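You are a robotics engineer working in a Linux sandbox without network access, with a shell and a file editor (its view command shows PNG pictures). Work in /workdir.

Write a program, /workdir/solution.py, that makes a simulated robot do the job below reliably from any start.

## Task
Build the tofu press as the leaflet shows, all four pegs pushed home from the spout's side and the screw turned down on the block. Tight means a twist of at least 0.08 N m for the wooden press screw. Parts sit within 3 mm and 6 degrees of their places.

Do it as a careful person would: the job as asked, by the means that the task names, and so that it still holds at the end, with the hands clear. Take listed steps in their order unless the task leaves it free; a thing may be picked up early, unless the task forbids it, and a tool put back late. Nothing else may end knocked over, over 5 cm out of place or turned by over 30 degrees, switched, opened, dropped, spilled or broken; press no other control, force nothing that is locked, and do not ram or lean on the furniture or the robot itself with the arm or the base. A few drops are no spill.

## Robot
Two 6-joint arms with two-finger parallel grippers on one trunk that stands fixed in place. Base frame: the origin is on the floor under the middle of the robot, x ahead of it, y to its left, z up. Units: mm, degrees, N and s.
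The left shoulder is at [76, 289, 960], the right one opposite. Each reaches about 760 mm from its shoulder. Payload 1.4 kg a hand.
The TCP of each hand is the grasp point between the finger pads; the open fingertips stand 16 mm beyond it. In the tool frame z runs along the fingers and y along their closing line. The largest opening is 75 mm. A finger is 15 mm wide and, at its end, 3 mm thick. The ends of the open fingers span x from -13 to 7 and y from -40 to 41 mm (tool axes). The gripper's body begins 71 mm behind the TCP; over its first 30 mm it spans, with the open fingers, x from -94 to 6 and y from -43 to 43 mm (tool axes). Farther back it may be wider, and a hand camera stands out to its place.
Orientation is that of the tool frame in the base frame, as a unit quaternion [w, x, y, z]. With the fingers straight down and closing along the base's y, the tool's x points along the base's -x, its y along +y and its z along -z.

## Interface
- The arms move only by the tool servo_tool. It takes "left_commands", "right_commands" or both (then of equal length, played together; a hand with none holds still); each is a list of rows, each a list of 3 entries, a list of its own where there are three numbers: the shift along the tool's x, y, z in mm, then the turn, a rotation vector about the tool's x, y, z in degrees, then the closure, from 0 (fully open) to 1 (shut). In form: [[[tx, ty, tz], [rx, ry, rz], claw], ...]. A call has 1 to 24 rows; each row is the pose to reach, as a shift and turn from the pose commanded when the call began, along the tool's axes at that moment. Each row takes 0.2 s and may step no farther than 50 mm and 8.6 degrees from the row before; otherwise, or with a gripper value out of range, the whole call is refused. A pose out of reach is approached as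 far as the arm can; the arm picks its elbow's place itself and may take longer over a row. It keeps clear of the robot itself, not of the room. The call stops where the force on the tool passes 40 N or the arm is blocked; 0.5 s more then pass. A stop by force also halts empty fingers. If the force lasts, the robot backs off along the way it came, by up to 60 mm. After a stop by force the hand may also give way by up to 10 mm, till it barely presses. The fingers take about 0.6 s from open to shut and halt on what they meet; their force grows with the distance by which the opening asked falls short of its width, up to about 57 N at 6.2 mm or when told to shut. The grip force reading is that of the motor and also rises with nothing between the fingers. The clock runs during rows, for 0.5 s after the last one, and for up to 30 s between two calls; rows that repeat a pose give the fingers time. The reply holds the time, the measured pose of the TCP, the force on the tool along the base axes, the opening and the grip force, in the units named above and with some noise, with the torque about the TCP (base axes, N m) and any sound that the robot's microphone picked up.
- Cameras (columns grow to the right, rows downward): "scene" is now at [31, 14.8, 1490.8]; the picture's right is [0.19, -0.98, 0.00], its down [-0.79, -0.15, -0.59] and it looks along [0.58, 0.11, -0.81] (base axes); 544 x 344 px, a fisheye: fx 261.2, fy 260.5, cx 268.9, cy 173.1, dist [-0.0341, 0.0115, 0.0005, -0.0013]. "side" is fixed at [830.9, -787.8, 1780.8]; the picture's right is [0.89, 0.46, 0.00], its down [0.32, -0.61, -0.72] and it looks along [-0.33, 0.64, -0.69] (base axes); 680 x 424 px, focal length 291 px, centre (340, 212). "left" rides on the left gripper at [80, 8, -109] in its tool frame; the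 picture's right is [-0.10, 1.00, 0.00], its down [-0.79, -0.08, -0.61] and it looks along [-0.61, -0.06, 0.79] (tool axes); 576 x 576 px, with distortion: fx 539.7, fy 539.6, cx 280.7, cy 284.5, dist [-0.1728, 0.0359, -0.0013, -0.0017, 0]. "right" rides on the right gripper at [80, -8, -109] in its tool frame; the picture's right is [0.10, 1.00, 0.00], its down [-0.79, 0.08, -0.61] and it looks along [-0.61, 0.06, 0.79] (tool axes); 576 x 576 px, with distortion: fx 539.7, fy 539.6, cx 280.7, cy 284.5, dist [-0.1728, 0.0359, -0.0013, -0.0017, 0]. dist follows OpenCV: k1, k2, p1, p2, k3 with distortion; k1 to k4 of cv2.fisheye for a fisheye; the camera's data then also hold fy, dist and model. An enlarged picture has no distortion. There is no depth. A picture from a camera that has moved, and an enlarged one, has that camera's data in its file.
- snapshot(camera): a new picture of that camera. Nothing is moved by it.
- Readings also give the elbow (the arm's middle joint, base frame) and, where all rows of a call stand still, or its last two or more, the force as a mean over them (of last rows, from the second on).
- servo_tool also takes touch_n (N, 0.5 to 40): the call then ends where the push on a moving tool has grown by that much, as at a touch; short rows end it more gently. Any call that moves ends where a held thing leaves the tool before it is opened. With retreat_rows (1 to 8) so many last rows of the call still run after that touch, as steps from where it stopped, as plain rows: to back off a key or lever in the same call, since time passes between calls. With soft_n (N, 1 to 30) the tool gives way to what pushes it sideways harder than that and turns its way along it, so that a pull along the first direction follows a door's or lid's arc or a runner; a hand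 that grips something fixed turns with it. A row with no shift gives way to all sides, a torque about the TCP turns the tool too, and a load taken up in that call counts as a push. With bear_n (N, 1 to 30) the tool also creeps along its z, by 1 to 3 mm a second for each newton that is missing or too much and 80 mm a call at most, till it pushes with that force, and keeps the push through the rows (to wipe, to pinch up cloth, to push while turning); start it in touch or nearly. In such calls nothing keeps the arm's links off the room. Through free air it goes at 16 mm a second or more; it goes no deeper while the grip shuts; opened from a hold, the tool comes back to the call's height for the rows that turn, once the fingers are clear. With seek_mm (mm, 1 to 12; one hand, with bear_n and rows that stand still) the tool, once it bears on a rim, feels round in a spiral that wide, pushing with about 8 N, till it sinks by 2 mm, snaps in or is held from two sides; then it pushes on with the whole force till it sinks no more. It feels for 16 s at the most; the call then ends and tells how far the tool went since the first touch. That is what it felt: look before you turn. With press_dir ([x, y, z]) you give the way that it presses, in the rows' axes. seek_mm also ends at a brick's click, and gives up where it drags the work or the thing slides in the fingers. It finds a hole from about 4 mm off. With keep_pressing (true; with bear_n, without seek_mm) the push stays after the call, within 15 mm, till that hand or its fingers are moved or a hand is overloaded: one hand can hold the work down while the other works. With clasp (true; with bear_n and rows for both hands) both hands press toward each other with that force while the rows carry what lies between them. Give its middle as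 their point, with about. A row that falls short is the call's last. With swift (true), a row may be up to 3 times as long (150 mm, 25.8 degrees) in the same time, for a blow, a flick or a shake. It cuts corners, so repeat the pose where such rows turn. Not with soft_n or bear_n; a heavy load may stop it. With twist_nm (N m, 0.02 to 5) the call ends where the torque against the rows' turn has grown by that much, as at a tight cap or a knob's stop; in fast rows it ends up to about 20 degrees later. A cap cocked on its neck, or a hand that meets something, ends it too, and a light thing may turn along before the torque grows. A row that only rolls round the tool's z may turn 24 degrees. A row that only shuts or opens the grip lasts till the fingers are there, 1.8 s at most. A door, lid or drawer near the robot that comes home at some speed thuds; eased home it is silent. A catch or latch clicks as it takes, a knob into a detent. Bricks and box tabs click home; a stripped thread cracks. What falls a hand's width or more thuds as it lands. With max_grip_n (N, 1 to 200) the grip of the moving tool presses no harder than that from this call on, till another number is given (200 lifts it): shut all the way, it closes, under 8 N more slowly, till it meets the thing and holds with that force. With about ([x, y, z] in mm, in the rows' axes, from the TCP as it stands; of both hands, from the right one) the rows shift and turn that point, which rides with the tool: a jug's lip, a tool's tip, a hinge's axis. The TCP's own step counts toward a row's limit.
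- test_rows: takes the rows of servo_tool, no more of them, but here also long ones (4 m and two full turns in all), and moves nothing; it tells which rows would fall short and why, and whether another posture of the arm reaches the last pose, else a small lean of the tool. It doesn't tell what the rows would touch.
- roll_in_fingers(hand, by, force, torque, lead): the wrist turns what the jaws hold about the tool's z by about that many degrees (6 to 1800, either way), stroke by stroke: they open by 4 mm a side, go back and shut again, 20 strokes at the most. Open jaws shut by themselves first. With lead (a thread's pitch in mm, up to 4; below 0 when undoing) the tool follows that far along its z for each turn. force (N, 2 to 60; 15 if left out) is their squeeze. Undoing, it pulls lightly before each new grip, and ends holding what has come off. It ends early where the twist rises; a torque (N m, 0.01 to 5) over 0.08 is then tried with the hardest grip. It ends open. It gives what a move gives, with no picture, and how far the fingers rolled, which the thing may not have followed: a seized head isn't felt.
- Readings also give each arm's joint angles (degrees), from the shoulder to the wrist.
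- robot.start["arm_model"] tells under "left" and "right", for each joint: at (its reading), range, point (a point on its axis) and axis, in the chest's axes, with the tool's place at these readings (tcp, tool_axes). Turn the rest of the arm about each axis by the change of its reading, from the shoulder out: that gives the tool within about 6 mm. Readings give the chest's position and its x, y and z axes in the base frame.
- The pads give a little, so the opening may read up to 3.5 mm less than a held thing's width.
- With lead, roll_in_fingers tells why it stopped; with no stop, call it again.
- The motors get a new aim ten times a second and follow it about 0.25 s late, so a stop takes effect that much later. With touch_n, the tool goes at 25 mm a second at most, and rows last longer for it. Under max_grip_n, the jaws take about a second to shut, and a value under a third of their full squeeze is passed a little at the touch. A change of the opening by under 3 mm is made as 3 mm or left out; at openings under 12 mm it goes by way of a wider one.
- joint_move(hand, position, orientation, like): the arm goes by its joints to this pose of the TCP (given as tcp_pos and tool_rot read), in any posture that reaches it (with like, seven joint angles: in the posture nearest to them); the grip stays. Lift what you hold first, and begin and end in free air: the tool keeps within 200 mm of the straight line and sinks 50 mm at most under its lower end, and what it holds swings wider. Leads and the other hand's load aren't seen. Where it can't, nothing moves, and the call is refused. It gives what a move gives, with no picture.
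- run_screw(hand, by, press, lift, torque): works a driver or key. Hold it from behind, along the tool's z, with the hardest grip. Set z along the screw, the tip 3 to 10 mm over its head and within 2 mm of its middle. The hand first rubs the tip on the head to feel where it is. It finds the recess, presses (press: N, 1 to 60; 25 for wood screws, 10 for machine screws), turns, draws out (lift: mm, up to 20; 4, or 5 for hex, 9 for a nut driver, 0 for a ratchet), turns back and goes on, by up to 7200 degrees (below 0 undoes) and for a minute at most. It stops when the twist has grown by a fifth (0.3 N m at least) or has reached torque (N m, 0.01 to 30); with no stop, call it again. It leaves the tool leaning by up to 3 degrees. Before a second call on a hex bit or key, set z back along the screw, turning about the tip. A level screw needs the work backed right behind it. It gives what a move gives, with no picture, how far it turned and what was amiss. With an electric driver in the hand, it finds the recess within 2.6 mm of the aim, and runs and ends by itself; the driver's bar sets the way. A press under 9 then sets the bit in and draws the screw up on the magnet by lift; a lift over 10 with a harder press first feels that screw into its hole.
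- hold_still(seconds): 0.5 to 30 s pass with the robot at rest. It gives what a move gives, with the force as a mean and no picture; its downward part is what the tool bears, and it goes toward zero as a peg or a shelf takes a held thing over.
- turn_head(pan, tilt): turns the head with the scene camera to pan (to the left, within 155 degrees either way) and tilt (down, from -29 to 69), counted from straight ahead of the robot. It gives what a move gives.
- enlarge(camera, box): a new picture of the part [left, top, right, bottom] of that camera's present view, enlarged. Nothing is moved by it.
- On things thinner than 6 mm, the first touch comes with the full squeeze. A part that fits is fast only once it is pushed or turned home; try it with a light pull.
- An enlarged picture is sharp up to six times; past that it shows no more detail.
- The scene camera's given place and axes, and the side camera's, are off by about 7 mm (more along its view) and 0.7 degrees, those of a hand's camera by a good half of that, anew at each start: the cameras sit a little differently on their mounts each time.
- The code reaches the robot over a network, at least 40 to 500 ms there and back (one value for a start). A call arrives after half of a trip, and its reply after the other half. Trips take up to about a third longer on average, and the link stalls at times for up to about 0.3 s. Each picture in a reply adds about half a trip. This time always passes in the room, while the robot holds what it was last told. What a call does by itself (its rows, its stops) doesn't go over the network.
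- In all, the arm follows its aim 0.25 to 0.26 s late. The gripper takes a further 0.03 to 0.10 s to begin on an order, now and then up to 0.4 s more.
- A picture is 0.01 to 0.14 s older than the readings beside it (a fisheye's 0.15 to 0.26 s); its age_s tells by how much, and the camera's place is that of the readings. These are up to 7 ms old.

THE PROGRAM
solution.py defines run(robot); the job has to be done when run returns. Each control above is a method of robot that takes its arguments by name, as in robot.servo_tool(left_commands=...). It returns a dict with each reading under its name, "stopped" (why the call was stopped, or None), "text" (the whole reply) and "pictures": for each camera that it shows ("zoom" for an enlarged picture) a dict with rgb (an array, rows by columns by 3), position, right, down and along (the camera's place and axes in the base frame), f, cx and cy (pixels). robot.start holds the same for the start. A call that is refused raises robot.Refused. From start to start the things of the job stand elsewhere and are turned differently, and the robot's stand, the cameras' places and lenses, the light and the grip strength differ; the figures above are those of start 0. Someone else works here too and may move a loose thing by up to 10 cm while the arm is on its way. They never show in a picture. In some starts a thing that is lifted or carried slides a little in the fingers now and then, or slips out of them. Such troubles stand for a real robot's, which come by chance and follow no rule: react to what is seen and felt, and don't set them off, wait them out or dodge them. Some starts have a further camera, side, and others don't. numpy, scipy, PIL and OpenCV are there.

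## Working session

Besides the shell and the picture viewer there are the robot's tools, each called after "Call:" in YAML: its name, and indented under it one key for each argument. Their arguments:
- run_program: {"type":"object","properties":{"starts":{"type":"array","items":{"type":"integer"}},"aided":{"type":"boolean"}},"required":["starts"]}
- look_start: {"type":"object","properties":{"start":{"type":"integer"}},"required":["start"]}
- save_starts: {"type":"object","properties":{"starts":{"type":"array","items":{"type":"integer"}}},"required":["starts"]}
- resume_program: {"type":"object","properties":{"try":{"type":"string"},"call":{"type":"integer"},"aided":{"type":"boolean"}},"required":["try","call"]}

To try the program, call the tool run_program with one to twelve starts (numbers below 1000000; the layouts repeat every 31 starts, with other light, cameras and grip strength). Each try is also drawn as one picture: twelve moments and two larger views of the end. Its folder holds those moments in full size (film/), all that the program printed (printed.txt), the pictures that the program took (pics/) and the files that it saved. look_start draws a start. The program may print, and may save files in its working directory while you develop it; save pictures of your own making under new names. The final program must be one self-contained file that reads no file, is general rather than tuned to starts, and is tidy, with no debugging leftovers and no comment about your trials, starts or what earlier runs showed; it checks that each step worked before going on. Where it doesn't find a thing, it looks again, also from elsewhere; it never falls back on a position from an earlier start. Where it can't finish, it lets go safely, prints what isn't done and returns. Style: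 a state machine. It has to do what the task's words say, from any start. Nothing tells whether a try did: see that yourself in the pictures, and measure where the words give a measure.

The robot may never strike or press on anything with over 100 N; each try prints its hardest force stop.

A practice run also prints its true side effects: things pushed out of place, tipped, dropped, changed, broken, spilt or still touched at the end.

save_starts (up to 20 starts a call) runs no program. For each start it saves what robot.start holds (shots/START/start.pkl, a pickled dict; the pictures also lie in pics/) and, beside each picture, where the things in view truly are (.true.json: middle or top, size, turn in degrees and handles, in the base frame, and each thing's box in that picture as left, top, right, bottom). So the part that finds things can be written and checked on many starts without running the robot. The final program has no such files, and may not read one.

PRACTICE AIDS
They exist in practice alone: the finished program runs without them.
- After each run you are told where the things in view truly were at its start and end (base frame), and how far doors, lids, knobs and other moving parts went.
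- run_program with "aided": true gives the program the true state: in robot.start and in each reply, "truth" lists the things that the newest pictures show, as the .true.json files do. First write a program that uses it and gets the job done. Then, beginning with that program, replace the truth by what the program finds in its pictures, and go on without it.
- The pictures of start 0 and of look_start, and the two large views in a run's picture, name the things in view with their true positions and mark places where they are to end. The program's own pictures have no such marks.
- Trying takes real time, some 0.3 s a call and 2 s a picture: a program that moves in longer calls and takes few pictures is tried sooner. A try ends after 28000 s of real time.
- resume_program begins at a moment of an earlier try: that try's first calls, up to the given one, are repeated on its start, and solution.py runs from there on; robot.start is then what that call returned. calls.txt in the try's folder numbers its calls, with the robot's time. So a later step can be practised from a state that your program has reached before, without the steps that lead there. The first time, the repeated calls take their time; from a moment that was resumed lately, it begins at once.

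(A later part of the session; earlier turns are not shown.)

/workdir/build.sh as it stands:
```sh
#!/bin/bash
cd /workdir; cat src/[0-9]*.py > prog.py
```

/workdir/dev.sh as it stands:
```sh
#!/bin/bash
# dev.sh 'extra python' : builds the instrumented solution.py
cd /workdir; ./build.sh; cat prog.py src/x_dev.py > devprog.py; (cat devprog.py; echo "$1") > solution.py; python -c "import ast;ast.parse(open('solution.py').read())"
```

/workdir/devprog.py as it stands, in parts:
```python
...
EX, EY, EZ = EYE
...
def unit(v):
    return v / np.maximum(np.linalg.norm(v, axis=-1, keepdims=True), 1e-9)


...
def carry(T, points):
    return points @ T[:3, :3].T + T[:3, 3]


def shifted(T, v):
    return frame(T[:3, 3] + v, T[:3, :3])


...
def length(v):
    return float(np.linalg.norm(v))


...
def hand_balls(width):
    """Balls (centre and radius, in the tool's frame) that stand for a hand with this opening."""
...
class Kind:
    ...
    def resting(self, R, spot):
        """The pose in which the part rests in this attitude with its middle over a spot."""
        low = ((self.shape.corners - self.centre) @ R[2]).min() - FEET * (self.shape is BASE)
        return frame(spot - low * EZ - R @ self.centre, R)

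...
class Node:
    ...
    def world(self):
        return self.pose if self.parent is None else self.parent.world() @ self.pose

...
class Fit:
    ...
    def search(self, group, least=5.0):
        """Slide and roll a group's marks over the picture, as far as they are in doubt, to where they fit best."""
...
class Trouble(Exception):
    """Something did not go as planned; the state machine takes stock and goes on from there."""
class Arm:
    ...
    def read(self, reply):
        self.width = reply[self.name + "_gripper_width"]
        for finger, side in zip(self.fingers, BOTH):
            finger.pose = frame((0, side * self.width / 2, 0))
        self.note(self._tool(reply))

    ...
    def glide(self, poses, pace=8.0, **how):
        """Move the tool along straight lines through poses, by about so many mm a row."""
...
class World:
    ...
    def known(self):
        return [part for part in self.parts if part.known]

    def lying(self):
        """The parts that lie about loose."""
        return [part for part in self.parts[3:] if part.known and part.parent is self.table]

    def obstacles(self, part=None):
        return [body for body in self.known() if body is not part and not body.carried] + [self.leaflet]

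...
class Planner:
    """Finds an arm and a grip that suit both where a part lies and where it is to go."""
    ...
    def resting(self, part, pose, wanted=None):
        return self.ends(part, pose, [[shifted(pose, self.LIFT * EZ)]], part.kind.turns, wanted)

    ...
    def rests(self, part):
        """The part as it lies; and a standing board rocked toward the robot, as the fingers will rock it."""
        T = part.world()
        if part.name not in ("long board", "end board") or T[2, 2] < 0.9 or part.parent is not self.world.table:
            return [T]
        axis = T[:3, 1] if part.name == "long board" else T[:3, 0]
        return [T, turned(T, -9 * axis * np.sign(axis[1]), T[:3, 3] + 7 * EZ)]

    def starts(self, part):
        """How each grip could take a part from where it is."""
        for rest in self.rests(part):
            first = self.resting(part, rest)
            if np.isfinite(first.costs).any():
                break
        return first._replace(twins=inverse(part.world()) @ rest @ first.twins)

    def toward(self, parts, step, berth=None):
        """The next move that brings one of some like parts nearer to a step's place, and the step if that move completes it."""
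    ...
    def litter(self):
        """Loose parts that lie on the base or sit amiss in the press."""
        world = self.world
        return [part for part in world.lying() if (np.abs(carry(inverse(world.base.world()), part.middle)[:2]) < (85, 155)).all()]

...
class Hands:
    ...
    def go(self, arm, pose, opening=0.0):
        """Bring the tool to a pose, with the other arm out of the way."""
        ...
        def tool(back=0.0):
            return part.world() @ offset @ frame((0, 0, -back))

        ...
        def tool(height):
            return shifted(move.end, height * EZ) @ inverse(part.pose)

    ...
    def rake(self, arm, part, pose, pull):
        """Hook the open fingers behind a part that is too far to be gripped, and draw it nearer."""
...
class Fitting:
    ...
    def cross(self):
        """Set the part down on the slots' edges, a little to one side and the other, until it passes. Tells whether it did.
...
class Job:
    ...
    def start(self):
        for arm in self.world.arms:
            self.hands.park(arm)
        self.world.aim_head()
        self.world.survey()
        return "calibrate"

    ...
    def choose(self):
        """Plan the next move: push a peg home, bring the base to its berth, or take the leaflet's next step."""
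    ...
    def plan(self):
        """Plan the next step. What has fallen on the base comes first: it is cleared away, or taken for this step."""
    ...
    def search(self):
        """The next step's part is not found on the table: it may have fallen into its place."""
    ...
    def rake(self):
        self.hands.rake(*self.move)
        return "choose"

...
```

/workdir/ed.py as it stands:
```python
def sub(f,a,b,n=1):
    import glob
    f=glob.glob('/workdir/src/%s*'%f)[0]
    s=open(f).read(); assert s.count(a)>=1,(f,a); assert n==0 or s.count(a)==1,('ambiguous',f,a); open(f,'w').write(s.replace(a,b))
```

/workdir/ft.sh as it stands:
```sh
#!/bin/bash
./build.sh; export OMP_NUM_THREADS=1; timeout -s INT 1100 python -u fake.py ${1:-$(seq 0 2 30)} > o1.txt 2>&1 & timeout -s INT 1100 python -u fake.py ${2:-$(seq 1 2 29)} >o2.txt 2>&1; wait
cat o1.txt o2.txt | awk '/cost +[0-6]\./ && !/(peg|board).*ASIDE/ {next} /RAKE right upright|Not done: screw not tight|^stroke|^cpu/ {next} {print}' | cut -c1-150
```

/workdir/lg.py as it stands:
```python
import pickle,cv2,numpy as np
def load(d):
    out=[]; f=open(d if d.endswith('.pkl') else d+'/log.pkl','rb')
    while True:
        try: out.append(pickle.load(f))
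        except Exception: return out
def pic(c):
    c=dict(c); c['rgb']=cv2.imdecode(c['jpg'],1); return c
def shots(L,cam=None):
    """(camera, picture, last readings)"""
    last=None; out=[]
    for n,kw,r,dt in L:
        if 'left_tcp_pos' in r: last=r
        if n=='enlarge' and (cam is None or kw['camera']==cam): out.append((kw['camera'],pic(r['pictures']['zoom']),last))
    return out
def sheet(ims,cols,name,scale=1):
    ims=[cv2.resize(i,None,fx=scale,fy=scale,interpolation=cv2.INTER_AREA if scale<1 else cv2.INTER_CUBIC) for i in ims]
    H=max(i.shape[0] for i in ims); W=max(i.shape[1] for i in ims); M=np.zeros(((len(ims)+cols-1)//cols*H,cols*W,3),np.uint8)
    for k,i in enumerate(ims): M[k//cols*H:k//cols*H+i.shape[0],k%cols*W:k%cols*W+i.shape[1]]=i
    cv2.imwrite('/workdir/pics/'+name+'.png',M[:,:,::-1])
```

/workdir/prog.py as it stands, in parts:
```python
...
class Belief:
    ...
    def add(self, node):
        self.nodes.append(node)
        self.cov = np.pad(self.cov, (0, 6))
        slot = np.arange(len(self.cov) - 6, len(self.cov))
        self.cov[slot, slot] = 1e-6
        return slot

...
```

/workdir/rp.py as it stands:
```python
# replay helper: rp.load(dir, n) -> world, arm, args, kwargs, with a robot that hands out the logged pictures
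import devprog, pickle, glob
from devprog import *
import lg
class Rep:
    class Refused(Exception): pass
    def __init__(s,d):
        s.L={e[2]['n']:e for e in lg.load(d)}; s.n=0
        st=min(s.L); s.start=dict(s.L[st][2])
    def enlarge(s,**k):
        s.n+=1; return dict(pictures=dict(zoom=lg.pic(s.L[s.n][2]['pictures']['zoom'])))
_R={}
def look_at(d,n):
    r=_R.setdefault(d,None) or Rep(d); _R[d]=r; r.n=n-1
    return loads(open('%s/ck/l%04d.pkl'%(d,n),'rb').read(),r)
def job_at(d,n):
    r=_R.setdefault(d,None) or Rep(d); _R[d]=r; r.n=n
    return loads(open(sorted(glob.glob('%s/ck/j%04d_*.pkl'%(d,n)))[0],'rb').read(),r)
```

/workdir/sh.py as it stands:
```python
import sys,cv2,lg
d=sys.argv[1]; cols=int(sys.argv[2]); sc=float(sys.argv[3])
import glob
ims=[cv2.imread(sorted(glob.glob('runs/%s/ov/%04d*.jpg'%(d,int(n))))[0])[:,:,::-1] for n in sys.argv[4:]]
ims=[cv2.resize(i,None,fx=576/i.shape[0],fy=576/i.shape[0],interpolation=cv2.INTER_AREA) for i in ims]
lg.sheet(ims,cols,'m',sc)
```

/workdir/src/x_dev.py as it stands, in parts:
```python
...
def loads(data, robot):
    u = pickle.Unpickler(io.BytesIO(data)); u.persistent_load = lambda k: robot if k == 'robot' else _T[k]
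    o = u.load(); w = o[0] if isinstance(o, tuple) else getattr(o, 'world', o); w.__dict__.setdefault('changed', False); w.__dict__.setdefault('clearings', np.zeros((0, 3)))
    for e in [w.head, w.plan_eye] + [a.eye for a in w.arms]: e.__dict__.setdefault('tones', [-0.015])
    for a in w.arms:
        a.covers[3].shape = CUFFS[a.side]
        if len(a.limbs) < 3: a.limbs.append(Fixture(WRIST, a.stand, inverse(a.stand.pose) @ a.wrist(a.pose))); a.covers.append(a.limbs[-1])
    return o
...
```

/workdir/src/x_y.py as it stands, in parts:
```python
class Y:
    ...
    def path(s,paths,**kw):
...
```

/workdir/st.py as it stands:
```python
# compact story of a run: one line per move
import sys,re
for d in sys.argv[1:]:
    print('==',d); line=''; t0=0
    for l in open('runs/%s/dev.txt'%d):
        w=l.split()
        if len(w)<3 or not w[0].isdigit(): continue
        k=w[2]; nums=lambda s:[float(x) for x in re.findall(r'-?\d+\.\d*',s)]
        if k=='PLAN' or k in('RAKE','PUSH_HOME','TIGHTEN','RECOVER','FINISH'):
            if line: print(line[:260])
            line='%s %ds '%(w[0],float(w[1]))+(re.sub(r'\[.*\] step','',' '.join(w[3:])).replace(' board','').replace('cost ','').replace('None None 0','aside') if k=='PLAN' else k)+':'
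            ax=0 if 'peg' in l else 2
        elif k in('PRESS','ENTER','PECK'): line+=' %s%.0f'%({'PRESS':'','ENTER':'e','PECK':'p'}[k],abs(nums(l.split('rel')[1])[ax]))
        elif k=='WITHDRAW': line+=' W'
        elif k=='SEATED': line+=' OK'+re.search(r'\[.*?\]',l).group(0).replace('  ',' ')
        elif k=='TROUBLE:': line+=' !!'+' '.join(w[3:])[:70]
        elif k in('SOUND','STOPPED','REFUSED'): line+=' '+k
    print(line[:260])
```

```bash
cd /workdir; python st.py 029_start183 | cut -c1-190 | sed -n '14,34p'; awk '$1>=505 && $1<=600' runs/029_start183/dev.txt | cut -c1-200 | grep -v "INSPECT\|CHOOSE\|THINK\|STATE\|TROUBLE$" | head -90
```

```text
289 458s RAKE:
297 475s upright right 3.4 w34  8 (1, -1) 0: e32 20 0 OK[-0.1 0.1 -0. ]
323 517s peg left 9.3 w16  aside:
341 551s peg right 8.3 w16  9 (1, 1) 0: e50 49 W e51 51 W e46 34 13 1 OK[-0.1 0.7 -0.2]
386 612s peg left 4.2 w16  10 (1, 1) 12: STOPPED !!the left arm was stopped: stopped in row 11 (left hand): the held thin
398 634s RECOVER:
410 642s peg left 4.2 w16  10 (1, 1) 12: e43 34 18 12 OK[-10.8 -0.3 -0.8]
435 683s PUSH_HOME:
447 708s beam right 2.2 w42  11 (-1, 1) 0: e45 36 18 0 OK[ 0.5 -1. -0.1]
478 757s peg left 3.5 w16  12 (1, 1) 12: e33 22 1 OK[-1. -0.2 -0.8]
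503 794s RAKE: !!the peg is not where it was expected
512 810s RECOVER:
521 819s RAKE: !!the peg is not where it was expected
529 836s RECOVER:
538 845s RAKE: !!the peg is not where it was expected
547 863s RECOVER:
556 871s RAKE:
564 888s RAKE: !!the peg is not where it was expected
573 902s RECOVER:
582 911s RAKE:
590 930s RAKE:
 505  802.2     move l 20 err [0.2 0.5 2.5] [ 0.1 -0.2  0.1]  bias [-0.  -0.  -0.1 -0.1 -0.  -0. ] F [ 0.3  0.7 -0.9]  w 47.9
 506  802.2   look left 0.1s left:74 base:76 peg:80 hand [ 1.7 -0.4  0.2][-0.2 -0.2  0. ] | 
 507  804.0     move l 4 err [-1.3 -0.1 -1.3] [ 0.1  0.1 -0.1]  bias [-0.  -0.1 -0.1 -0.1 -0.   0. ] F [-0.3  0.9  0.9]  w 47.9
 508  805.6     move l 4 err [-0.8  1.2 -0.3] [-0.1  0.4  0.3]  bias [ 0.  -0.1 -0.1 -0.2  0.  -0. ] F [-1.1  0.3  0.6]  w 47.9
 509  808.1     move l 8 err [-2.   0.   1.2] [0.1 0.1 0. ] push [-0.8  0.1  0. ] bias [ 0.  -0.1 -0.1 -0.2  0.  -0. ] F [ 2.9  0.3 -0.3]  w 47.9
 510  810.3     move l 7 err [ 2.  -1.  -0.2] [-0.1 -0.4 -0. ]  bias [ 0.  -0.1 -0.1 -0.   0.  -0.1] F [-0.4  0.2 -0.1]  w 47.9
 511  810.3   look left 1.0s left:77 base!27 peg!19 hand [ 5.2 -2.1  0.8][-0.4 -0.2  0.4] | 
 512  810.3   look head 0.9s left:39 base:77 beam:63 peg!24  | 
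 512  810.3 TROUBLE: the peg is not where it was expected
 512  810.3 RECOVER
 514  815.6     move l 6 err [-0.4  1.2 -0.3] [ 0.   0.1 -0.1]  bias [ 0.  -0.1 -0.1 -0.   0.  -0.1] F [0.3 0.8 0.1]  w 47.9
 515  819.2     move l 14 err [-0.2  0.1 -0.5] [0.1 0.2 0.3]  bias [-0.  -0.2 -0.1 -0.  -0.1 -0.2] F [ 0.3  0.9 -0.3]  w 47.9
 519  819.2   survey 3s missing [] moved [('left tray', array([-4.5, -0.2, -0. ])), ('right tray', array([-0.1, -4.3, -0. ])), ('peg', array([53.8, -2.4,  0. ]))]
 520  819.2   look head 0.2s right:57 base:79 beam:81 uprig:81 lid:81 long:76 end:80 end:97 block:66 peg:59 peg:85  | 
 521  819.2   look head 0.3s left:90 base:81 beam:81 uprig:76 lid:78 long:75 end:75 end:84 block:68 peg:81  | 
 521  819.2 RAKE
 522  828.8     move l 17 err [-0.6  1.4  0.8] [ 0.1  0.2 -0.3]  bias [ 0.1 -0.1 -0.1 -0.2 -0.  -0. ] F [-0.8 -0.1 -0.3]  w 47.9
 523  828.8   look left 0.2s left:72 base:85 peg:80 hand [-1.5  1.  -1. ][0.1 0.1 0. ] | 
 524  830.7     move l 4 err [-1.6  0.4 -0.9] [ 0.2  0.2 -0.2]  bias [ 0.  -0.1 -0.1 -0.2 -0.   0. ] F [-1.2  1.  -0.2]  w 47.9
 525  832.3     move l 4 err [ 0.8 -0.9  1.3] [-0.2 -0.1 -0. ]  bias [ 0.  -0.1 -0.1 -0.2  0.  -0. ] F [ 0.3 -0.6  0.6]  w 47.9
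 526  834.5     move l 7 err [-5.3 -0.2 -0.2] [0.2 0.9 0.1] push [-0.8  0.1  0. ] bias [ 0.  -0.1 -0.1 -0.2  0.  -0. ] F [ 2.8  0.6 -1. ]  w 47.9
 527  836.7     move l 7 err [ 3.1 -0.5  1.6] [-0.2 -0.5 -0.1]  bias [ 0.1 -0.1  0.  -0.1  0.1  0. ] F [ 0.7 -0.6 -0.2]  w 47.9
 528  836.7   look left 1.0s left:79 base:72 uprig:92 peg!21 hand [-0.1 -1.  -0. ][-0.1 -0.  -0.1] | 
 529  836.7   look head 0.9s left:80 base:85 beam:77 peg!15  | 
 529  836.7 TROUBLE: the peg is not where it was expected
 529  836.7 RECOVER
 531  841.9     move l 6 err [-0.4  0.4 -1.6] [-0.   0.1  0.1]  bias [ 0.1 -0.1  0.  -0.1  0.1  0. ] F [0.6 0.2 0.3]  w 47.9
 532  845.6     move l 14 err [ 1.3 -1.7  0.6] [ 0.7 -0.3  0.2]  bias [-0.1  0.2 -0.2  0.1  0.  -0.2] F [-0.7 -2.1 -0.7]  w 47.9
 536  845.6   survey 2s missing [] moved [('peg', array([52.8, -5.3,  0. ]))]
 537  845.6   look head 0.2s right:58 base:82 beam:83 uprig:82 lid:82 long:76 end:85 end:97 block:70 peg:60 peg:85  | 
 538  845.6   look head 0.3s left:90 base:81 beam:83 uprig:78 lid:79 long:75 end:77 end:85 block:71 peg:81  | 
 538  845.6 RAKE
 539  854.4     move l 17 err [ 1.2  1.4 -1.7] [ 0.2  0.2 -0.2]  bias [-0.   0.  -0.1  0.1  0.  -0.1] F [1.2 0.3 0.4]  w 47.9
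 540  854.4   look left 0.1s left:73 base:83 peg:78 hand [-0.4  0.4 -0.6][0.  0.  0.1] | 
 541  856.1     move l 3 err [-2.2  0.7 -1.1] [ 0.3  0.5 -0.2]  bias [-0.  -0.  -0.1 -0.1 -0.   0. ] F [-0.6  1.5 -0.2]  w 47.9
 542  857.1     move l 1 err [-1.2  0.7 -0.7] [0.1 0.3 0.2]  bias [-0.  -0.  -0.1 -0.2 -0.  -0. ] F [-0.3 -1.3 -0.3]  w 47.9
 543  858.7     move l 4 err [-1.2  1.1 -0.2] [ 0.   0.1 -0. ]  bias [ 0.   0.  -0.2 -0.1 -0.   0. ] F [-2.2  0.4  0.3]  w 47.9
 544  860.9     move l 7 err [-5.5  0.1 -1.9] [0.  1.1 0.1] push [-0.8  0.1  0. ] bias [ 0.   0.  -0.2 -0.1 -0.   0. ] F [ 2.1 -0.6  0.6]  w 47.9
 545  863.1     move l 7 err [ 3.2 -2.3  0.6] [-0.4 -0.4 -0.1]  bias [-0.  -0.1 -0.1 -0.   0.1 -0. ] F [-0.8 -0.2 -0.3]  w 47.9
 546  863.1   look left 0.7s left:79 base:72 uprig:96 peg!21 hand [ 0.5 -1.6  0.4][-0.1 -0.1 -0.1] | 
 547  863.1   look head 0.6s left:80 base:85 beam:79 peg!21  | 
 547  863.1 TROUBLE: the peg is not where it was expected
 547  863.1 RECOVER
 549  867.8     move l 6 err [-1.8  0.3 -1.6] [-0.1  0.2 -0.1]  bias [-0.  -0.1 -0.1 -0.   0.1 -0. ] F [-1.5  0.2  0.2]  w 47.9
 550  871.4     move l 14 err [-1.2  0.3  1.1] [ 0.6 -0.3  0.1]  bias [ 0.   0.2 -0.3  0.2  0.  -0. ] F [-0.2 -0.7 -0.9]  w 47.9
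 554  871.4   survey 3s missing [] moved [('peg', array([50.9, -3.8,  0. ]))]
 555  871.4   look head 0.2s right:58 base:84 beam:85 uprig:80 lid:82 long:76 end:81 end:97 block:73 peg:59 peg:86  | 
 556  871.4   look head 0.3s left:90 base:81 beam:85 uprig:78 lid:80 long:75 end:77 end:87 block:74 peg:82  | 
 556  871.4 RAKE
 557  880.5     move l 17 err [ 1.8 -0.5  0.4] [ 0.1  0.2 -0.1]  bias [ 0.   0.   0.  -0.1 -0.  -0. ] F [0.4 0.3 0.7]  w 47.9
 558  880.5   look left 0.2s left:74 base:83 peg:80 hand [ 0.1  0.9 -0.2][ 0.1 -0.   0.1] | 
 559  882.4     move l 4 err [-1.3 -0.4  0.2] [ 0.   0.2 -0. ]  bias [-0.   0.1 -0.  -0.1 -0.  -0. ] F [-0.5 -0.7 -0.4]  w 47.9
 560  884.2     move l 5 err [-3.1  1.1 -1.8] [ 0.1  0.3 -0. ]  bias [-0.   0.1 -0.2 -0.1 -0.  -0. ] F [ 0.7 -0.4 -0.2]  w 47.9
 561  886.2     move l 6 err [-6.   0.5 -1.3] [ 0.5  1.4 -0. ] push [-0.8  0.1  0. ] bias [-0.   0.1 -0.2 -0.1 -0.  -0. ] F [ 2.5 -0.8 -0.1]  w 47.9
 562  888.5     move l 7 err [ 0.6 -0.4 -1.3] [-0.2  0.  -0.2]  bias [ 0.   0.  -0.2  0.   0.1  0. ] F [ 0.6 -0.2  0. ]  w 47.9
 563  888.5   look left 1.6s left:79 base:65 uprig:94 peg!16 hand [ 0.9 -1.   0.4][-0.1 -0.   0. ] | 
 564  888.5   look head 0.7s left:78 base:84 beam:79 peg:28  | peg[ 24.1 -11.6   0.8][0.4 0.9 9. ]
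 564  888.5 RAKE
 565  893.2     move l 4 err [ 0.3 -0.4  0.7] [ 0.1 -0.  -0. ]  bias [-0.   0.  -0.2 -0.   0.   0. ] F [ 1.1  0.2 -0.1]  w 47.9
 566  893.2   look left 0.9s left:75 base:82 peg:28 hand [ 0.7  0.8 -0.3][-0.1 -0.   0.2] | 
 567  895.9     move l 4 err [3.2 0.1 1.4] [-0.1 -0.6 -0. ]  bias [ 0.   0.  -0.1  0.1  0.   0.1] F [-1.  -0.3  1.1]  w 47.9
 568  896.9     move l 1 err [0.9 0.1 0.2] [ 0.1 -0.2  0.1]  bias [ 0.   0.  -0.1  0.2 -0.   0. ] F [0.  0.7 0.3]  w 47.9
 569  898.7     move l 5 err [-2.3 -0.5 -0.6] [ 0.   0.4 -0.1]  bias [-0.   0.  -0.1  0.  -0.   0. ] F [-0.7 -1.  -0.5]  w 47.9
 570  900.1     move l 3 err [-11.6   1.4  -3.2] [ 0.5  2.6 -0.1] push [-0.8 -0.1  0. ] bias [-0.   0.  -0.1  0.  -0.   0. ] F [ 1.2 -0.2 -0.9]  w 47.9
 571  902.3     move l 7 err [ 1.3 -0.5 -1.2] [-0.2 -0.1  0.2]  bias [-0.  -0.1 -0.1  0.2  0.  -0.1] F [-0.4  0.6  0.2]  w 47.9
 572  902.3   look left 0.7s left:79 base:78 peg!11 hand [ 0.4 -0.1  0.2][-0.1 -0.1  0.2] | 
 573  902.3   look head 1.0s left:79 base:76 beam:75 peg!22  | 
 573  902.3 TROUBLE: the peg is not where it was expected
 573  902.3 RECOVER
 575  907.4     move l 6 err [-0.   0.1 -1.2] [-0.   0.1 -0. ]  bias [-0.  -0.1 -0.1  0.2  0.  -0.1] F [-0.4 -0.3 -0.2]  w 47.9
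 576  911.0     move l 14 err [-0.5 -0.7  0.6] [ 0.4 -0.1  0.4]  bias [-0.1  0.1 -0.2  0.3 -0.1 -0.2] F [-0.3 -0.3 -0.5]  w 47.9
 580  911.0   survey 5s missing [] moved [('peg', array([52.9,  0.9,  0. ]))]
 581  911.0   look head 0.3s right:58 base:84 beam:86 uprig:81 lid:84 long:76 end:80 end:97 block:76 peg:60 peg:86  | 
 582  911.0   look head 0.3s left:91 base:81 beam:84 uprig:78 lid:82 long:76 end:76 end:86 block:74 peg:80  | 
 582  911.0 RAKE
 583  922.3     move l 17 err [ 0.7  1.1 -0.2] [ 0.1  0.3 -0.1]  bias [ 0.   0.  -0.1  0.1 -0.1 -0.1] F [ 0.8 -0.6 -1.1]  w 47.9
 584  922.3   look left 0.2s left:73 base:85 peg:81 hand [-0.4  0.4 -0.7][ 0.1 -0.   0.1] | 
 585  924.3     move l 4 err [-1.8 -0.4 -1.3] [ 0.2  0.3 -0.1]  bias [-0.1 -0.  -0.1  0.  -0.1 -0.1] F [ 0.8 -0.4 -1.2]  w 47.9
 586  925.9     move l 4 err [-0.8  0.9  0.3] [-0.2  0.1  0.1]  bias [ 0.   0.  -0.2  0.  -0.  -0.1] F [-0.3  0.4  1.5]  w 47.9
 587  928.1     move l 7 err [-6.2  1.5 -2.7] [ 0.3  1.  -0.1] push [-0.8  0.1  0. ] bias [ 0.   0.  -0.2  0.  -0.  -0.1] F [ 1.5 -0.6  0. ]  w 47.9
 588  930.3     move l 7 err [ 1.8 -1.6  0.1] [-0.3 -0.3 -0.2]  bias [-0.  -0.  -0.1  0.2  0.1 -0.1] F [ 2.3 -0.3 -0.9]  w 47.9
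 589  930.3   look left 1.4s left:79 base:64 uprig:90 peg!18 hand [ 1.5 -0.5  0.5][-0.  -0.1  0.2] | 
 590  930.3   look head 0.7s left:72 base:76 peg:26  | peg[ 14.7 -13.   -0.8][ 0.4 -1.6  9.1]
 590  930.3 RAKE
 591  937.4     move l 17 err [1.8 1.4 0.3] [ 0.3 -0.   0.3]  bias [ 0.  -0.1  0.   0.1 -0.1 -0.2] F [ 1.1 -1.3  1. ]  w 47.9
 592  937.4   look left 2.1s left:82 base:70 long:89 end:87 peg:36 peg:69 hand [ 0.3  0.1 -0.3][-0.1  0.1  0.1] | peg[18.   8.9 -1.7][-0.1 -1.6 -9. ]
 593  941.5     move l 5 err [-0.7 -0.3  0.8] [-0.1  0.2 -0.1]  bias [ 0.  -0.1  0.1 -0.  -0.  -0.2] F [-0.1  0.6 -0.5]  w 47.9
 594  943.3     move l 5 err [-3.4 -0.  13.3] [0.  0.6 0.3]  bias [ 0.   0.2  0.2 -0.3  0.  -0.3] F [-3.2  1.6 10.7]  w 47.9
 595  946.8     move l 13 err [  5.  -10.8  13.5] [-3.4 -0.4  0.9] push [-0.1  0.8  0. ] bias [ 0.   0.2  0.2 -0.3  0.  -0.3] F [-1.5 -3.2 10.7]  w 47.9
 596  949.0     move l 7 err [ 1.7  0.1 -2.8] [-0.1 -0.2 -0.4]  bias [ 0.  -0.   0.3 -0.2  0.  -0.1] F [ 1.8  0.4 -0.5]  w 47.9
```

```bash
cd /workdir; python sh.py 029_start183 3 0.75 506 511 521; cat > k24.py <<'E'
from rp import *
import time
d='runs/029_start183'
print(sorted(f[-20:] for f in glob.glob(d+'/ck/j050*')))
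job=loads(open(d+'/ck/j0503_plan.pkl','rb').read(),Rep(d)); w=job.world; pl=job.planner
peg=[p for p in w.lying() if p.name=='peg'][0]; print(peg.middle,peg.world()[:3,0],w.base.middle,[ (p.name,p.middle) for p in w.lying()])
g,wd,dr=peg.kind.grips
for dar in range(4):
    pl.daring=dar; f=pl.starts(peg); print(dar,np.isfinite(f.costs).sum(1),f.costs.min(1))
    t=time.time(); m,s=pl.toward([peg],job.step); print('   ',m and (m.arm.name,round(m.cost,1),s is not None,(peg.world()@m.start@m.grip)[:3,2]),time.time()-t)
pl.daring=0
for b in w.obstacles(peg):
    k=b.known if hasattr(b,'known') else None
    if k:
        b.known=False; f=pl.starts(peg); b.known=True
        if np.isfinite(f.costs).any(): print('without',b.name,b.middle,np.isfinite(f.costs).sum(1))
E
python k24.py
```

```text
['/ck/j0503_choose.pkl', '83/ck/j0503_plan.pkl', '83/ck/j0503_rake.pkl']
[430.5 221.  750.8] [ 1.  -0.1 -0.1] [454.1 -56.4 768.9] [('screw', array([381. , 448.8, 745.9])), ('peg', array([430.5, 221. , 750.8]))]
0 [0 0] [inf inf]
    None 0.1566910743713379
1 [4 0] [2.8 inf]
    ('left', np.float64(6.2), True, array([ 0.1, -0.5, -0.9])) 0.1893000602722168
2 [18  0] [2.8 inf]
    ('left', np.float64(5.2), True, array([ 0.2, -0.5, -0.8])) 0.24946141242980957
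3 [32  0] [2.8 inf]
    ('left', np.float64(5.2), True, array([ 0.2, -0.5, -0.8])) 0.3886885643005371
without left tray [496.8 279.1 749.8] [32 34]
```

View /workdir/pics/m.png

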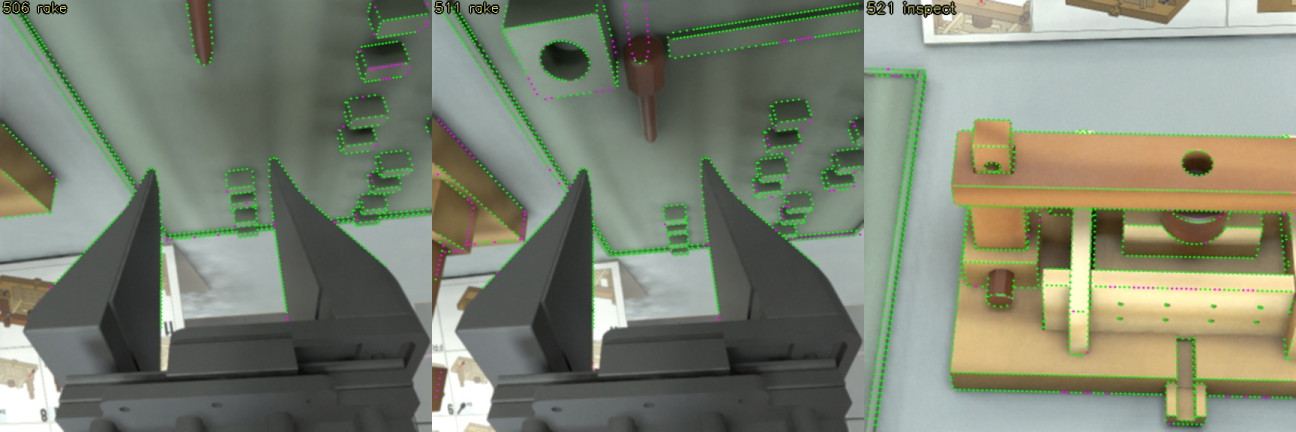

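```bash
cd /workdir; cat > k25.py <<'E'
from rp import *
import re
rows=[]
for f in sorted(glob.glob('runs/02[3459]_start*/ck/j*_rake.pkl')):
    if 'start183' in f: continue
    try: job=loads(open(f,'rb').read(),None)
    except Exception as e: print(f,e); continue
    arm,part,pose,pull=job.move; n=int(f[-13:-9]); d=f.split('/ck')[0]
    L=[l for l in open(d+'/dev.txt') if n<int(l.split()[0])<n+14 and ' move ' in l] if 1 else []
    k=[i for i,l in enumerate(L) if 'push' in l]
    err=re.search(r'err \[(.*?)\]',L[k[0]-1]).group(1) if k else None
    across=np.ptp(carry(part.world(),part.shape.corners)@np.cross(EZ,unit(pull)))
    rows.append((round(min(length((part.middle-a.root)[:2]) for a in job.world.arms)),part.name,round(across),err,d[5:]))
for r in sorted(rows)[:14]: print(r)
print(len(rows),sorted(round(float(r[3].split()[2]),1) for r in rows if r[3]), set(r[1] for r in rows)); print(arm.root)
E
python k25.py 2>&1 | tail -20
```

```text
Traceback (most recent call last):
  File "/workdir/k25.py", line 14, in <module>
    for r in sorted(rows)[:14]: print(r)
             ~~~~~~^^^^^^
TypeError: '<' not supported between instances of 'str' and 'NoneType'
```

```bash
cd /workdir; sed -i 's/sorted(rows)\[:14\]/sorted(rows,key=lambda r:r[0])[:14]/' k25.py; python k25.py 2>&1 | tail -20
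```

```text
(385, 'screw', 58, '-0.6  0.8 -0.9', '023_start21')
(481, 'screw', 58, ' 0.9 -0.1 -1. ', '023_start21')
(502, 'screw', 58, '0.  0.5 1.4', '029_start176')
(507, 'upright', 158, '0.3 0.1 0.2', '029_start184')
(509, 'upright', 158, '-0.1  0.4 -1.4', '023_start21')
(511, 'upright', 158, '-0.  -0.6  1.1', '025_start155')
(518, 'upright', 158, '-1.6  0.  -2.6', '024_start132')
(525, 'upright', 158, ' 0.6 -0.3  1.5', '024_start126')
(526, 'upright', 158, '-0.4 -0.4 -1.5', '023_start29')
(526, 'upright', 158, '-0.2  0.6 -0.2', '029_start179')
(528, 'upright', 158, '0.2 0.2 1.2', '024_start128')
(529, 'upright', 158, None, '024_start127')
(529, 'upright', 158, '-0.4 -0.2 -0.2', '025_start164')
(530, 'upright', 158, '-2.4 -0.3 -1.2', '029_start182')
56 [-3.2, -2.6, -1.6, -1.5, -1.4, -1.4, -1.2, -1.2, -1.0, -1.0, -1.0, -0.9, -0.9, -0.4, -0.3, -0.2, -0.2, -0.2, -0.2, -0.0, -0.0, 0.2, 0.2, 0.2, 0.2, 0.4, 0.5, 0.6, 0.6, 0.6, 0.8, 0.9, 0.9, 0.9, 1.0, 1.1, 1.1, 1.2, 1.3, 1.3, 1.4, 1.5, 1.6, 1.7, 1.7, 2.0, 2.5, 2.5, 2.6, 2.7, 3.0, 6.0, 6.3, 6.6] {'upright', 'screw'}
[  60.  -300.1  959.9]
```

```bash
cd /workdir; cat > /tmp/e.py <<'E'
from ed import sub
sub('60','''        """The arm and the tool's pose with which to rake a part nearer, and by how much. A part on the base stays on it."""
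        world, T, best, fallen = self.world, part.world(), (0, None), part in self.litter()
        if len(self.rests(part)) > 1 or not fallen and np.isfinite(self.resting(part, T).costs).any():
            return None
''','''        """The arm, the tool's pose and the opening with which to rake a part nearer, and by how much.

        A part on the base stays on it. One that is near but crowded is first left to a more daring grip.
        """
        world, T, best, fallen = self.world, part.world(), (0, None), part in self.litter()
        near = min(length((part.middle - arm.root)[:2]) for arm in world.arms) < 470 and self.daring < 2
        if len(self.rests(part)) > 1 or not fallen and (near or np.isfinite(self.resting(part, T).costs).any()):
            return None
''')
sub('60','''            free = self.free(arm, tools, hand_balls(self.RAKE), world.obstacles(part))
''','''            opening = np.clip(np.ptp(offsets @ np.cross(EZ, inward)).round() - 20, 0, self.RAKE)
            free = self.free(arm, tools, hand_balls(opening), world.obstacles(part))
''')
sub('60','(arm, part, pose, (pull + 6) * inward)','(arm, part, pose, (pull + 6) * inward, opening)')
sub('70','def rake(self, arm, part, pose, pull):','def rake(self, arm, part, pose, pull, opening):')
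sub('70','self.go(arm, tool(40), Planner.RAKE)','self.go(arm, tool(40), opening)')
sub('70','''        start = arm.pose
        arm.glide([shifted(tool(0), pull)]''','''        start = arm.pose
        if (start - tool(0))[2, 3] > 9:
            raise Trouble(f"the {arm.name} hand has met something behind the {part.name}")
        arm.glide([shifted(tool(0), pull)]''')
E
PYTHONPATH=. python /tmp/e.py; ./dev.sh 'STOP = lambda job: job.troubles >= 12'; cat > k26.py <<'E'
from rp import *
import time
for f in ['runs/029_start183/ck/j0503_plan.pkl']+[g.replace('rake','plan') for g in glob.glob('runs/029_start176/ck/j*_rake.pkl')+glob.glob('runs/029_start184/ck/j*_rake.pkl')]+[g.replace('rake','choose') for g in glob.glob('runs/023_start21/ck/j*_rake.pkl')]:
    if not os.path.exists(f): f=f.replace('plan','choose')
    job=loads(open(f,'rb').read(),None); w=job.world; kn=w.known(); print(f); step=job.step
    for k in range(4):
        try:
            s=job.choose()
            if s=='plan': s=job.plan()
            m=job.move; print('   ',s,(m.arm.name,m.part.name,round(m.cost,1)) if isinstance(m,Move) else (m[0].name,m[1].name,m[3],m[4])); break
        except Trouble as e:
            print('   ',e)
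            for p in kn: p.known=True
E
python k26.py; ./ft.sh "2 17 21" "28 29 24" | tail -22
```

```text
runs/029_start183/ck/j0503_plan.pkl
    the peg is out of reach
    fetch ('left', 'peg', np.float64(6.2))
runs/029_start176/ck/j0306_plan.pkl
    rake ('right', 'upright', array([-115.2,  -13.5,   -0. ]), np.float64(48.0))
runs/029_start176/ck/j0293_plan.pkl
    rake ('right', 'upright', array([-115.2,  -13.4,   -0. ]), np.float64(48.0))
runs/029_start176/ck/j0510_plan.pkl
    rake ('left', 'screw', array([-115. ,   15.4,    0. ]), np.float64(38.0))
runs/029_start176/ck/j0257_plan.pkl
    rake ('right', 'upright', array([-115.2,  -13.4,   -0. ]), np.float64(48.0))
runs/029_start184/ck/j0322_plan.pkl
    rake ('right', 'upright', array([-116. ,   -1.2,    0. ]), np.float64(48.0))
runs/029_start184/ck/j0286_plan.pkl
    rake ('right', 'upright', array([-116. ,   -1.5,    0. ]), np.float64(48.0))
runs/023_start21/ck/j0604_choose.pkl
    the screw is out of reach
    fetch ('left', 'screw', np.float64(7.1))
runs/023_start21/ck/j0280_choose.pkl
    rake ('right', 'upright', array([-115.4,  -12.2,    0. ]), np.float64(48.0))
runs/023_start21/ck/j0316_choose.pkl
    rake ('right', 'upright', array([-115.4,  -12. ,   -0. ]), np.float64(48.0))
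runs/023_start21/ck/j0596_choose.pkl
    rake ('left', 'screw', array([-114.7,   17. ,    0. ]), np.float64(38.0))
=== start 2
 4.1s upright    right cost  7.8 w34 from [ 579. -354.  764.] z[-0.  -0.2 -1. ] room 12 to [ 406. -394.  764.] z[ 0.1  0.2 -1. ] room 45 ASIDE
=== start 17
14.5s peg        left  cost 14.5 w16 from [374. 386. 767.] z[ 0.8  0.  -0.6] room 16 to [ 406. -254.  767.] z[ 0.5 -0.6 -0.6] room 37 ASIDE
=== start 21
 4.8s peg        left  cost 10.8 w16 from [370. 398. 763.] z[ 0.  0. -1.] room 53 to [445. 244. 763.] z[ 0. -0. -1.] room 45 ASIDE
11.1s peg        left  cost 13.6 w16 from [438. 238. 760.] z[ 0.5  0.5 -0.7] room 47 to [ 380. -283.  759.] z[ 0.3 -0.7 -0.6] room 24 ASIDE
 2.5s screw      left  cost  7.9 w57 from [514. 209. 762.] z[-0. -0. -1.] room 24 to [501. 241. 761.] z[-0.  0. -1.] room 37 ASIDE
      way close fetch None 3.0 70 76 3
=== start 28
 4.7s peg        left  cost  9.1 w16 from [354. 243. 772.] z[-0. -0. -1.] room 54 to [433. 220. 772.] z[ 0. -0. -1.] room 45 ASIDE
 1.2s peg        right cost  7.9 w16 from [426. 214. 769.] z[ 0.5  0.5 -0.7] room 39 to [ 423. -178.  798.] z[ 0.8  0.  -0.6] room 31 short 0
=== start 29
 1.3s peg        left  cost  7.3 w16 from [401. 434. 770.] z[ 0.6  0.  -0.8] room 35 to [ 425. -103.  800.] z[ 0.6  0.  -0.8] room 56 short 12
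=== start 24
 1.1s peg        left  cost  7.8 w16 from [389. 357. 767.] z[ 0.6 -0.1 -0.8] room 26 to [ 415. -170.  798.] z[ 0.6 -0.  -0.8] room 21 short 12
      way close fit peg 3.0 37 38 3
```

```bash
cd /workdir; ./build.sh; wc prog.py; head -32 prog.py; python - <<'E'
import ast,re,collections
s=open('/workdir/prog.py').read(); t=ast.parse(s)
words=collections.Counter(re.findall(r'[A-Za-z_]\w*',s))
names=set()
for n in ast.walk(t):
    if isinstance(n,(ast.FunctionDef,ast.ClassDef)): names.add(n.name)
    elif isinstance(n,ast.Name) and isinstance(n.ctx,ast.Store): names.add(n.id)
    elif isinstance(n,ast.Attribute) and isinstance(n.ctx,ast.Store): names.add(n.attr)
    elif isinstance(n,ast.alias): names.add((n.asname or n.name).split('.')[0])
print('once:',[n for n in names if words[n]<2 and not n.startswith('__')])
for f in ast.walk(t):
    if isinstance(f,ast.FunctionDef):
        st={n.id for n in ast.walk(f) if isinstance(n,ast.Name) and isinstance(n.ctx,ast.Store)}|{a.arg for a in f.args.args}
        ld={n.id for n in ast.walk(f) if isinstance(n,ast.Name) and isinstance(n.ctx,ast.Load)}
        if st-ld-{'_','self'}: print('unused in',f.name,st-ld-{'_','self'})
print('long',[(i+1,len(l)) for i,l in enumerate(s.split('\n')) if len(l)>140])
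print([l.strip() for l in s.split('\n') if re.search(r'\b(open\(|pickle|debug|trial|truth|earlier run|start \d|TODO)',l)])
E
grep -n "print(" prog.py; grep -n "^ *#" prog.py
```

```text
  2627  17263 139536 prog.py
import collections
import functools
import itertools

import cv2
import numpy as np
from scipy.spatial.transform import Rotation

cv2.setNumThreads(1)
EYE = np.eye(3)
EX, EY, EZ = EYE


# ---------------------------------------------------------------- rigid motions

def vec(*values):
    return np.array(values, float)


def unit(v):
    return v / np.maximum(np.linalg.norm(v, axis=-1, keepdims=True), 1e-9)


def turn(v):
    """Rotation matrix of a rotation vector in degrees."""
    return cv2.Rodrigues(np.radians(np.asarray(v, float)))[0]


def turn_of(R):
    """Rotation vector, in degrees, of a rotation matrix."""
    return np.degrees(Rotation.from_matrix(R[..., :3, :3]).as_rotvec())

once: []
unused in outline {'eye'}
long []
[]
2432:            print(f"{self.state}: {trouble}")
2441:        print("Not done: " + ", ".join(missing) if missing else "The press is built and its screw is tight.")
14:# ---------------------------------------------------------------- rigid motions
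80:# ---------------------------------------------------------------- shapes
242:# ---------------------------------------------------------------- the kit
243:# Each part's frame has z up as it sits in the finished press, x away from the spout
244:# and y along the base. A peg's x runs from its head to its tip.
440:# ---------------------------------------------------------------- what is known, and how well
549:# ---------------------------------------------------------------- pictures
815:# ---------------------------------------------------------------- the arms
1106:# ---------------------------------------------------------------- finding things on the table
1317:# ---------------------------------------------------------------- the robot's picture of the room
1602:# ---------------------------------------------------------------- the leaflet's steps
1659:# ---------------------------------------------------------------- choosing grips and ways
2030:# ---------------------------------------------------------------- handling the parts
2408:# ---------------------------------------------------------------- the state machine
```

```bash
cd /workdir; sed -n 200,400p src/70_skills.py
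```

```text
    def twist(self, move):
        """Turn the screw on by the wrist, in ever smaller steps as it nears the block. Tells whether it is tight.

        The wrist is a soft spring: once the screw stands, the tool lags behind its aim.
        """
        arm, screw, least = move.arm, move.part, self.TIGHT_LAG + 1
        grip, done, stands = inverse(screw.world()) @ arm.pose, 0.0, 0
        while stands < 2 and (stands or done < move.end - least):
            room = self.world.headroom() - done * PITCH / 360
            goal = done + (least if stands else max(min(25 * (room - 1.8), move.end - done), least))
            angles = np.linspace(done, goal, int((goal - done) / 15) + 2)[1:]
            arm.glide([wound(screw.world(), angle) @ grip for angle in angles], 11, push=(-0.5 * EZ, np.zeros(3)), free=False,
                      twist_nm=0.6 if goal - done > 2 * least else 5)
            done = -gap(screw.world() @ grip, arm.pose)[1][2]
            stands = stands + 1 if goal - done > self.TIGHT_LAG else 0
        screw.put(wound(screw.world(), done), [0.5, 0.5, 0.15, 0.5, 0.5, 3], self.world.base)
        self.let_go(move)
        self.confirm(arm, screw)
        return stands > 0


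class Fitting:
    """Brings a held part into its seat."""

    def __init__(self, hands, move, step):
        self.hands, self.world, self.move, self.step = hands, hands.world, move, step
        self.arm, self.part = move.arm, move.part
        self.signs, self.upset, self.lead = move.signs, False, np.zeros(3)

    def tool(self, relative):
        """The tool's pose that puts the part in a pose relative to its seat."""
        return self.world.seat(self.step) @ relative @ self.move.end @ inverse(self.part.pose)

    def relative(self):
        return inverse(self.world.seat(self.step)) @ self.part.world() @ inverse(self.move.end)

    def left(self):
        """How far the hindmost of the part's leading corners is from home."""
        return ((self.step.tips - carry(self.relative(), self.step.tips)) @ self.step.way).max()

    def strayed(self):
        """How far the part's leading corners are to the side of their way."""
        return (carry(self.relative(), self.step.tips) - self.step.tips) * (1 - np.abs(self.step.way))

    def beside(self):
        """Whether the part is beside its way rather than in it."""
        return np.abs(self.strayed()).max() > 7

    def tips(self):
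        """The part's leading corners in the tool's frame."""
        return carry(self.part.pose @ inverse(self.move.end), self.step.tips)

    def observe(self):
        """Look from two sides, and note whether a part that is to take this one has been upset."""
        scores = self.hands.confirm(self.arm, self.part)
        self.upset = any(scores.get(self.world.holder(host), 1) < 0.25 for host, _ in self.step.hosts)
        self.world.look(None, carry(self.arm.pose, self.tips().mean(0)), watch=[self.part])

    def align(self):
        """Hover before the opening, and check that the arm reaches all the way with the part as it is now held."""
        step, arm, hover = self.step, self.arm, shifted(self.step.hover(self.signs), self.lead)
        arm.glide([self.tool(hover)], 4)
        self.observe()
        route = np.array([self.tool(pose) for pose in step.entry(self.signs) + [step.pose(self.move.short)]])
        if arm.solve(route)[1].min() < 3 - 1.5 * self.hands.planner.daring:
            raise Trouble(f"the arm does not reach all the way with the {self.part.name} held like this")
        arm.settle(self.tool(hover), 1.6 + 1.2 * np.abs(step.way), 4, self.tips())

    def enter(self):
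        self.arm.glide([self.tool(shifted(pose, self.lead)) for pose in self.step.entry(self.signs)], 2.5, free=False)

    def press(self, poses, force, pace=5.0):
        way = self.world.seat(self.step)[:3, :3] @ self.step.way
        self.arm.glide([self.tool(pose) for pose in poses], pace, push=(force * way, self.tips().mean(0)), free=False)
        self.hands.check_hold(self.arm)

    def wiggle(self, left, size):
        """Poses that circle and rock about the part's way."""
        first, second = np.roll(np.abs(self.step.way), 1), np.roll(np.abs(self.step.way), 2)
        reach = max(self.step.corner.max(), 25)
        return [shifted(turned(self.step.pose(left), 40 * size / reach * np.sin(2 * angle) * self.step.way, self.step.tip),
                        size * (np.cos(angle) * first + np.sin(angle) * second))
                for angle in np.linspace(0, 2 * np.pi, 9)] + [self.step.pose(left)]

    def drift(self):
        """The way that the soft arm goes sideways, in the seat's axes, for each mm that a straight push moves the part."""
        arm, point, axes = self.arm, self.tips().mean(0), self.world.seat(self.step)[:3, :3]
        pushed = arm.q + arm.give(arm.q, axes @ self.step.way, point)
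        moved = (carry(arm.forward(pushed), point) - carry(arm.forward(arm.q), point)) @ axes
        return moved / (moved @ self.step.way) - self.step.way

    def cross(self):
        """Set the part down on the slots' edges, a little to one side and the other, until it passes. Tells whether it did.

        It bears straight down on them and sways only along the boards, since the least drag across tips them over.
        """
        step, drift, flat = self.step, np.clip(self.drift(), -0.65, 0.65), vec(1, 0.5, 0)
        error = 0.7 * flat * self.relative()[:3, 3]

        def pose(down, sway=0):
            return shifted(step.pose(step.crossing - down), vec(side, sway, 0) - error + drift * np.clip(down - 0.5, 0, 6))

        for peck, side in enumerate((0, 0, -1, 1, -2, 2, -3, 3)):
            self.press([pose(down) for down in (-4, -3, 0.5, 6.5)], 0, 3)
            miss = flat * (self.relative()[:3, 3] - side * EX)
            if self.left() >= step.crossing - 3.5:
                self.press([pose(5, 4), pose(5, -4), pose(6.5)], 0, 2.5)
            if self.left() < step.crossing - 3.5:
                self.press([pose(11)], 0, 3)
                if self.left() < step.crossing - 7.5:
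                    return True
            error = np.clip(error + 0.6 * miss, -4, 4)
            if peck % 2:
                self.review()
                if self.upset:
                    break
        return False

    def review(self):
        """Look again after the part has met with resistance."""
        self.part.shake([0.5, 0.1, 0.5, 0.3, 1, 0.3])
        self.world.base.shake([0.4, 0.4, 0, 0, 0, 0.15])
        self.observe()

    def descend(self, end, last_push):
        """Go on in stages until so many mm are left; where the part sticks, wiggle and push harder. Tells whether it got there."""
        step = self.step
        stalls, stage, best = 0, 9, self.left()
        for _ in range(20):
            before = self.left()
            gate = max([gate for gate in step.gates if gate < before + 4], default=-np.inf)
            goal = max(before - stage, end - 1, gate - 6)
            if stalls:
                self.press(self.wiggle(max(before - 3, end - 1), 1.5 + min(stalls, 3)), 0.6 + stalls, 3)
            else:
                self.press([step.pose(goal)], last_push * (goal < end))
            free = best - self.left() > (2.5 if stalls else max(0.6 * (before - goal), 2.5))
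            stalls, stage, best = 0 if free else stalls + 1, 18 if free and not stalls else 9, min(best, self.left())
            if stalls % 2 or self.left() < end + 3:
                self.review()
                if self.beside() or self.left() < end + 2.4 + (1.1 if step.crossing else 0.3) * stalls:
                    return not self.beside()
                best = max(best, self.left() - 1)
            if stalls >= (3 if self.upset or best > step.depth - 3 else 5):
                break
        return self.part.name == "peg" and self.left() < step.shorts[-1] + 4

    def withdraw(self):
        """Draw the part back out. A tip that has slid off to one side will start from the other."""
        if self.beside() and not self.step.lean.any():
            self.lead = np.clip(self.lead - 0.25 * self.strayed().mean(0), -4, 4)
        back = max(self.step.depth + 3 - self.left(), 0)
        start = self.relative() if self.beside() else self.step.pose(self.left())
        self.arm.glide([self.tool(shifted(start, -back * self.step.way))], 5, free=False)

    def attempt(self):
        """One try from the hover; the part is drawn back out unless it got home."""
        home = False
        self.align()
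        try:
            self.enter()
            if not self.step.crossing or self.descend(self.step.crossing + 5, 0) and self.cross():
                home = self.descend(self.move.short, 1)
        finally:
            if not home:
                self.withdraw()
        return home

    def run(self):
        self.hands.go(self.arm, self.tool(self.step.hover(self.signs, 14)))
        self.hands.confirm(self.arm, self.part)
        if not any(self.attempt() for _ in range(4) if not self.upset):
            raise Trouble(f"the {self.part.name} does not go in")
        home = self.world.seat(self.step) @ self.step.pose(max(self.left(), 0) * (self.part.name == "peg")) @ self.move.end
        self.part.put(between(self.part.world(), home, 0.7), [0.6, 0.6, 0.8, 0.5, 0.5, 0.5], self.world.base)
        self.part.step, self.part.twin, self.part.grudges = self.step, self.move.end, 0.0
        self.hands.let_go(self.move)
        self.hands.confirm(self.arm, self.part)
```

```bash
cd /workdir; ./build.sh; cp prog.py solution.py; rm -rf src_bak10; cp -r src src_bak10; cp solution.py /workdir/tidy_030.py; python -c "import solution; print('ok')"; tail -5 solution.py
```

```text
ok
            self.hands.clear(arm)


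def run(robot):
    Job(robot).run()
```

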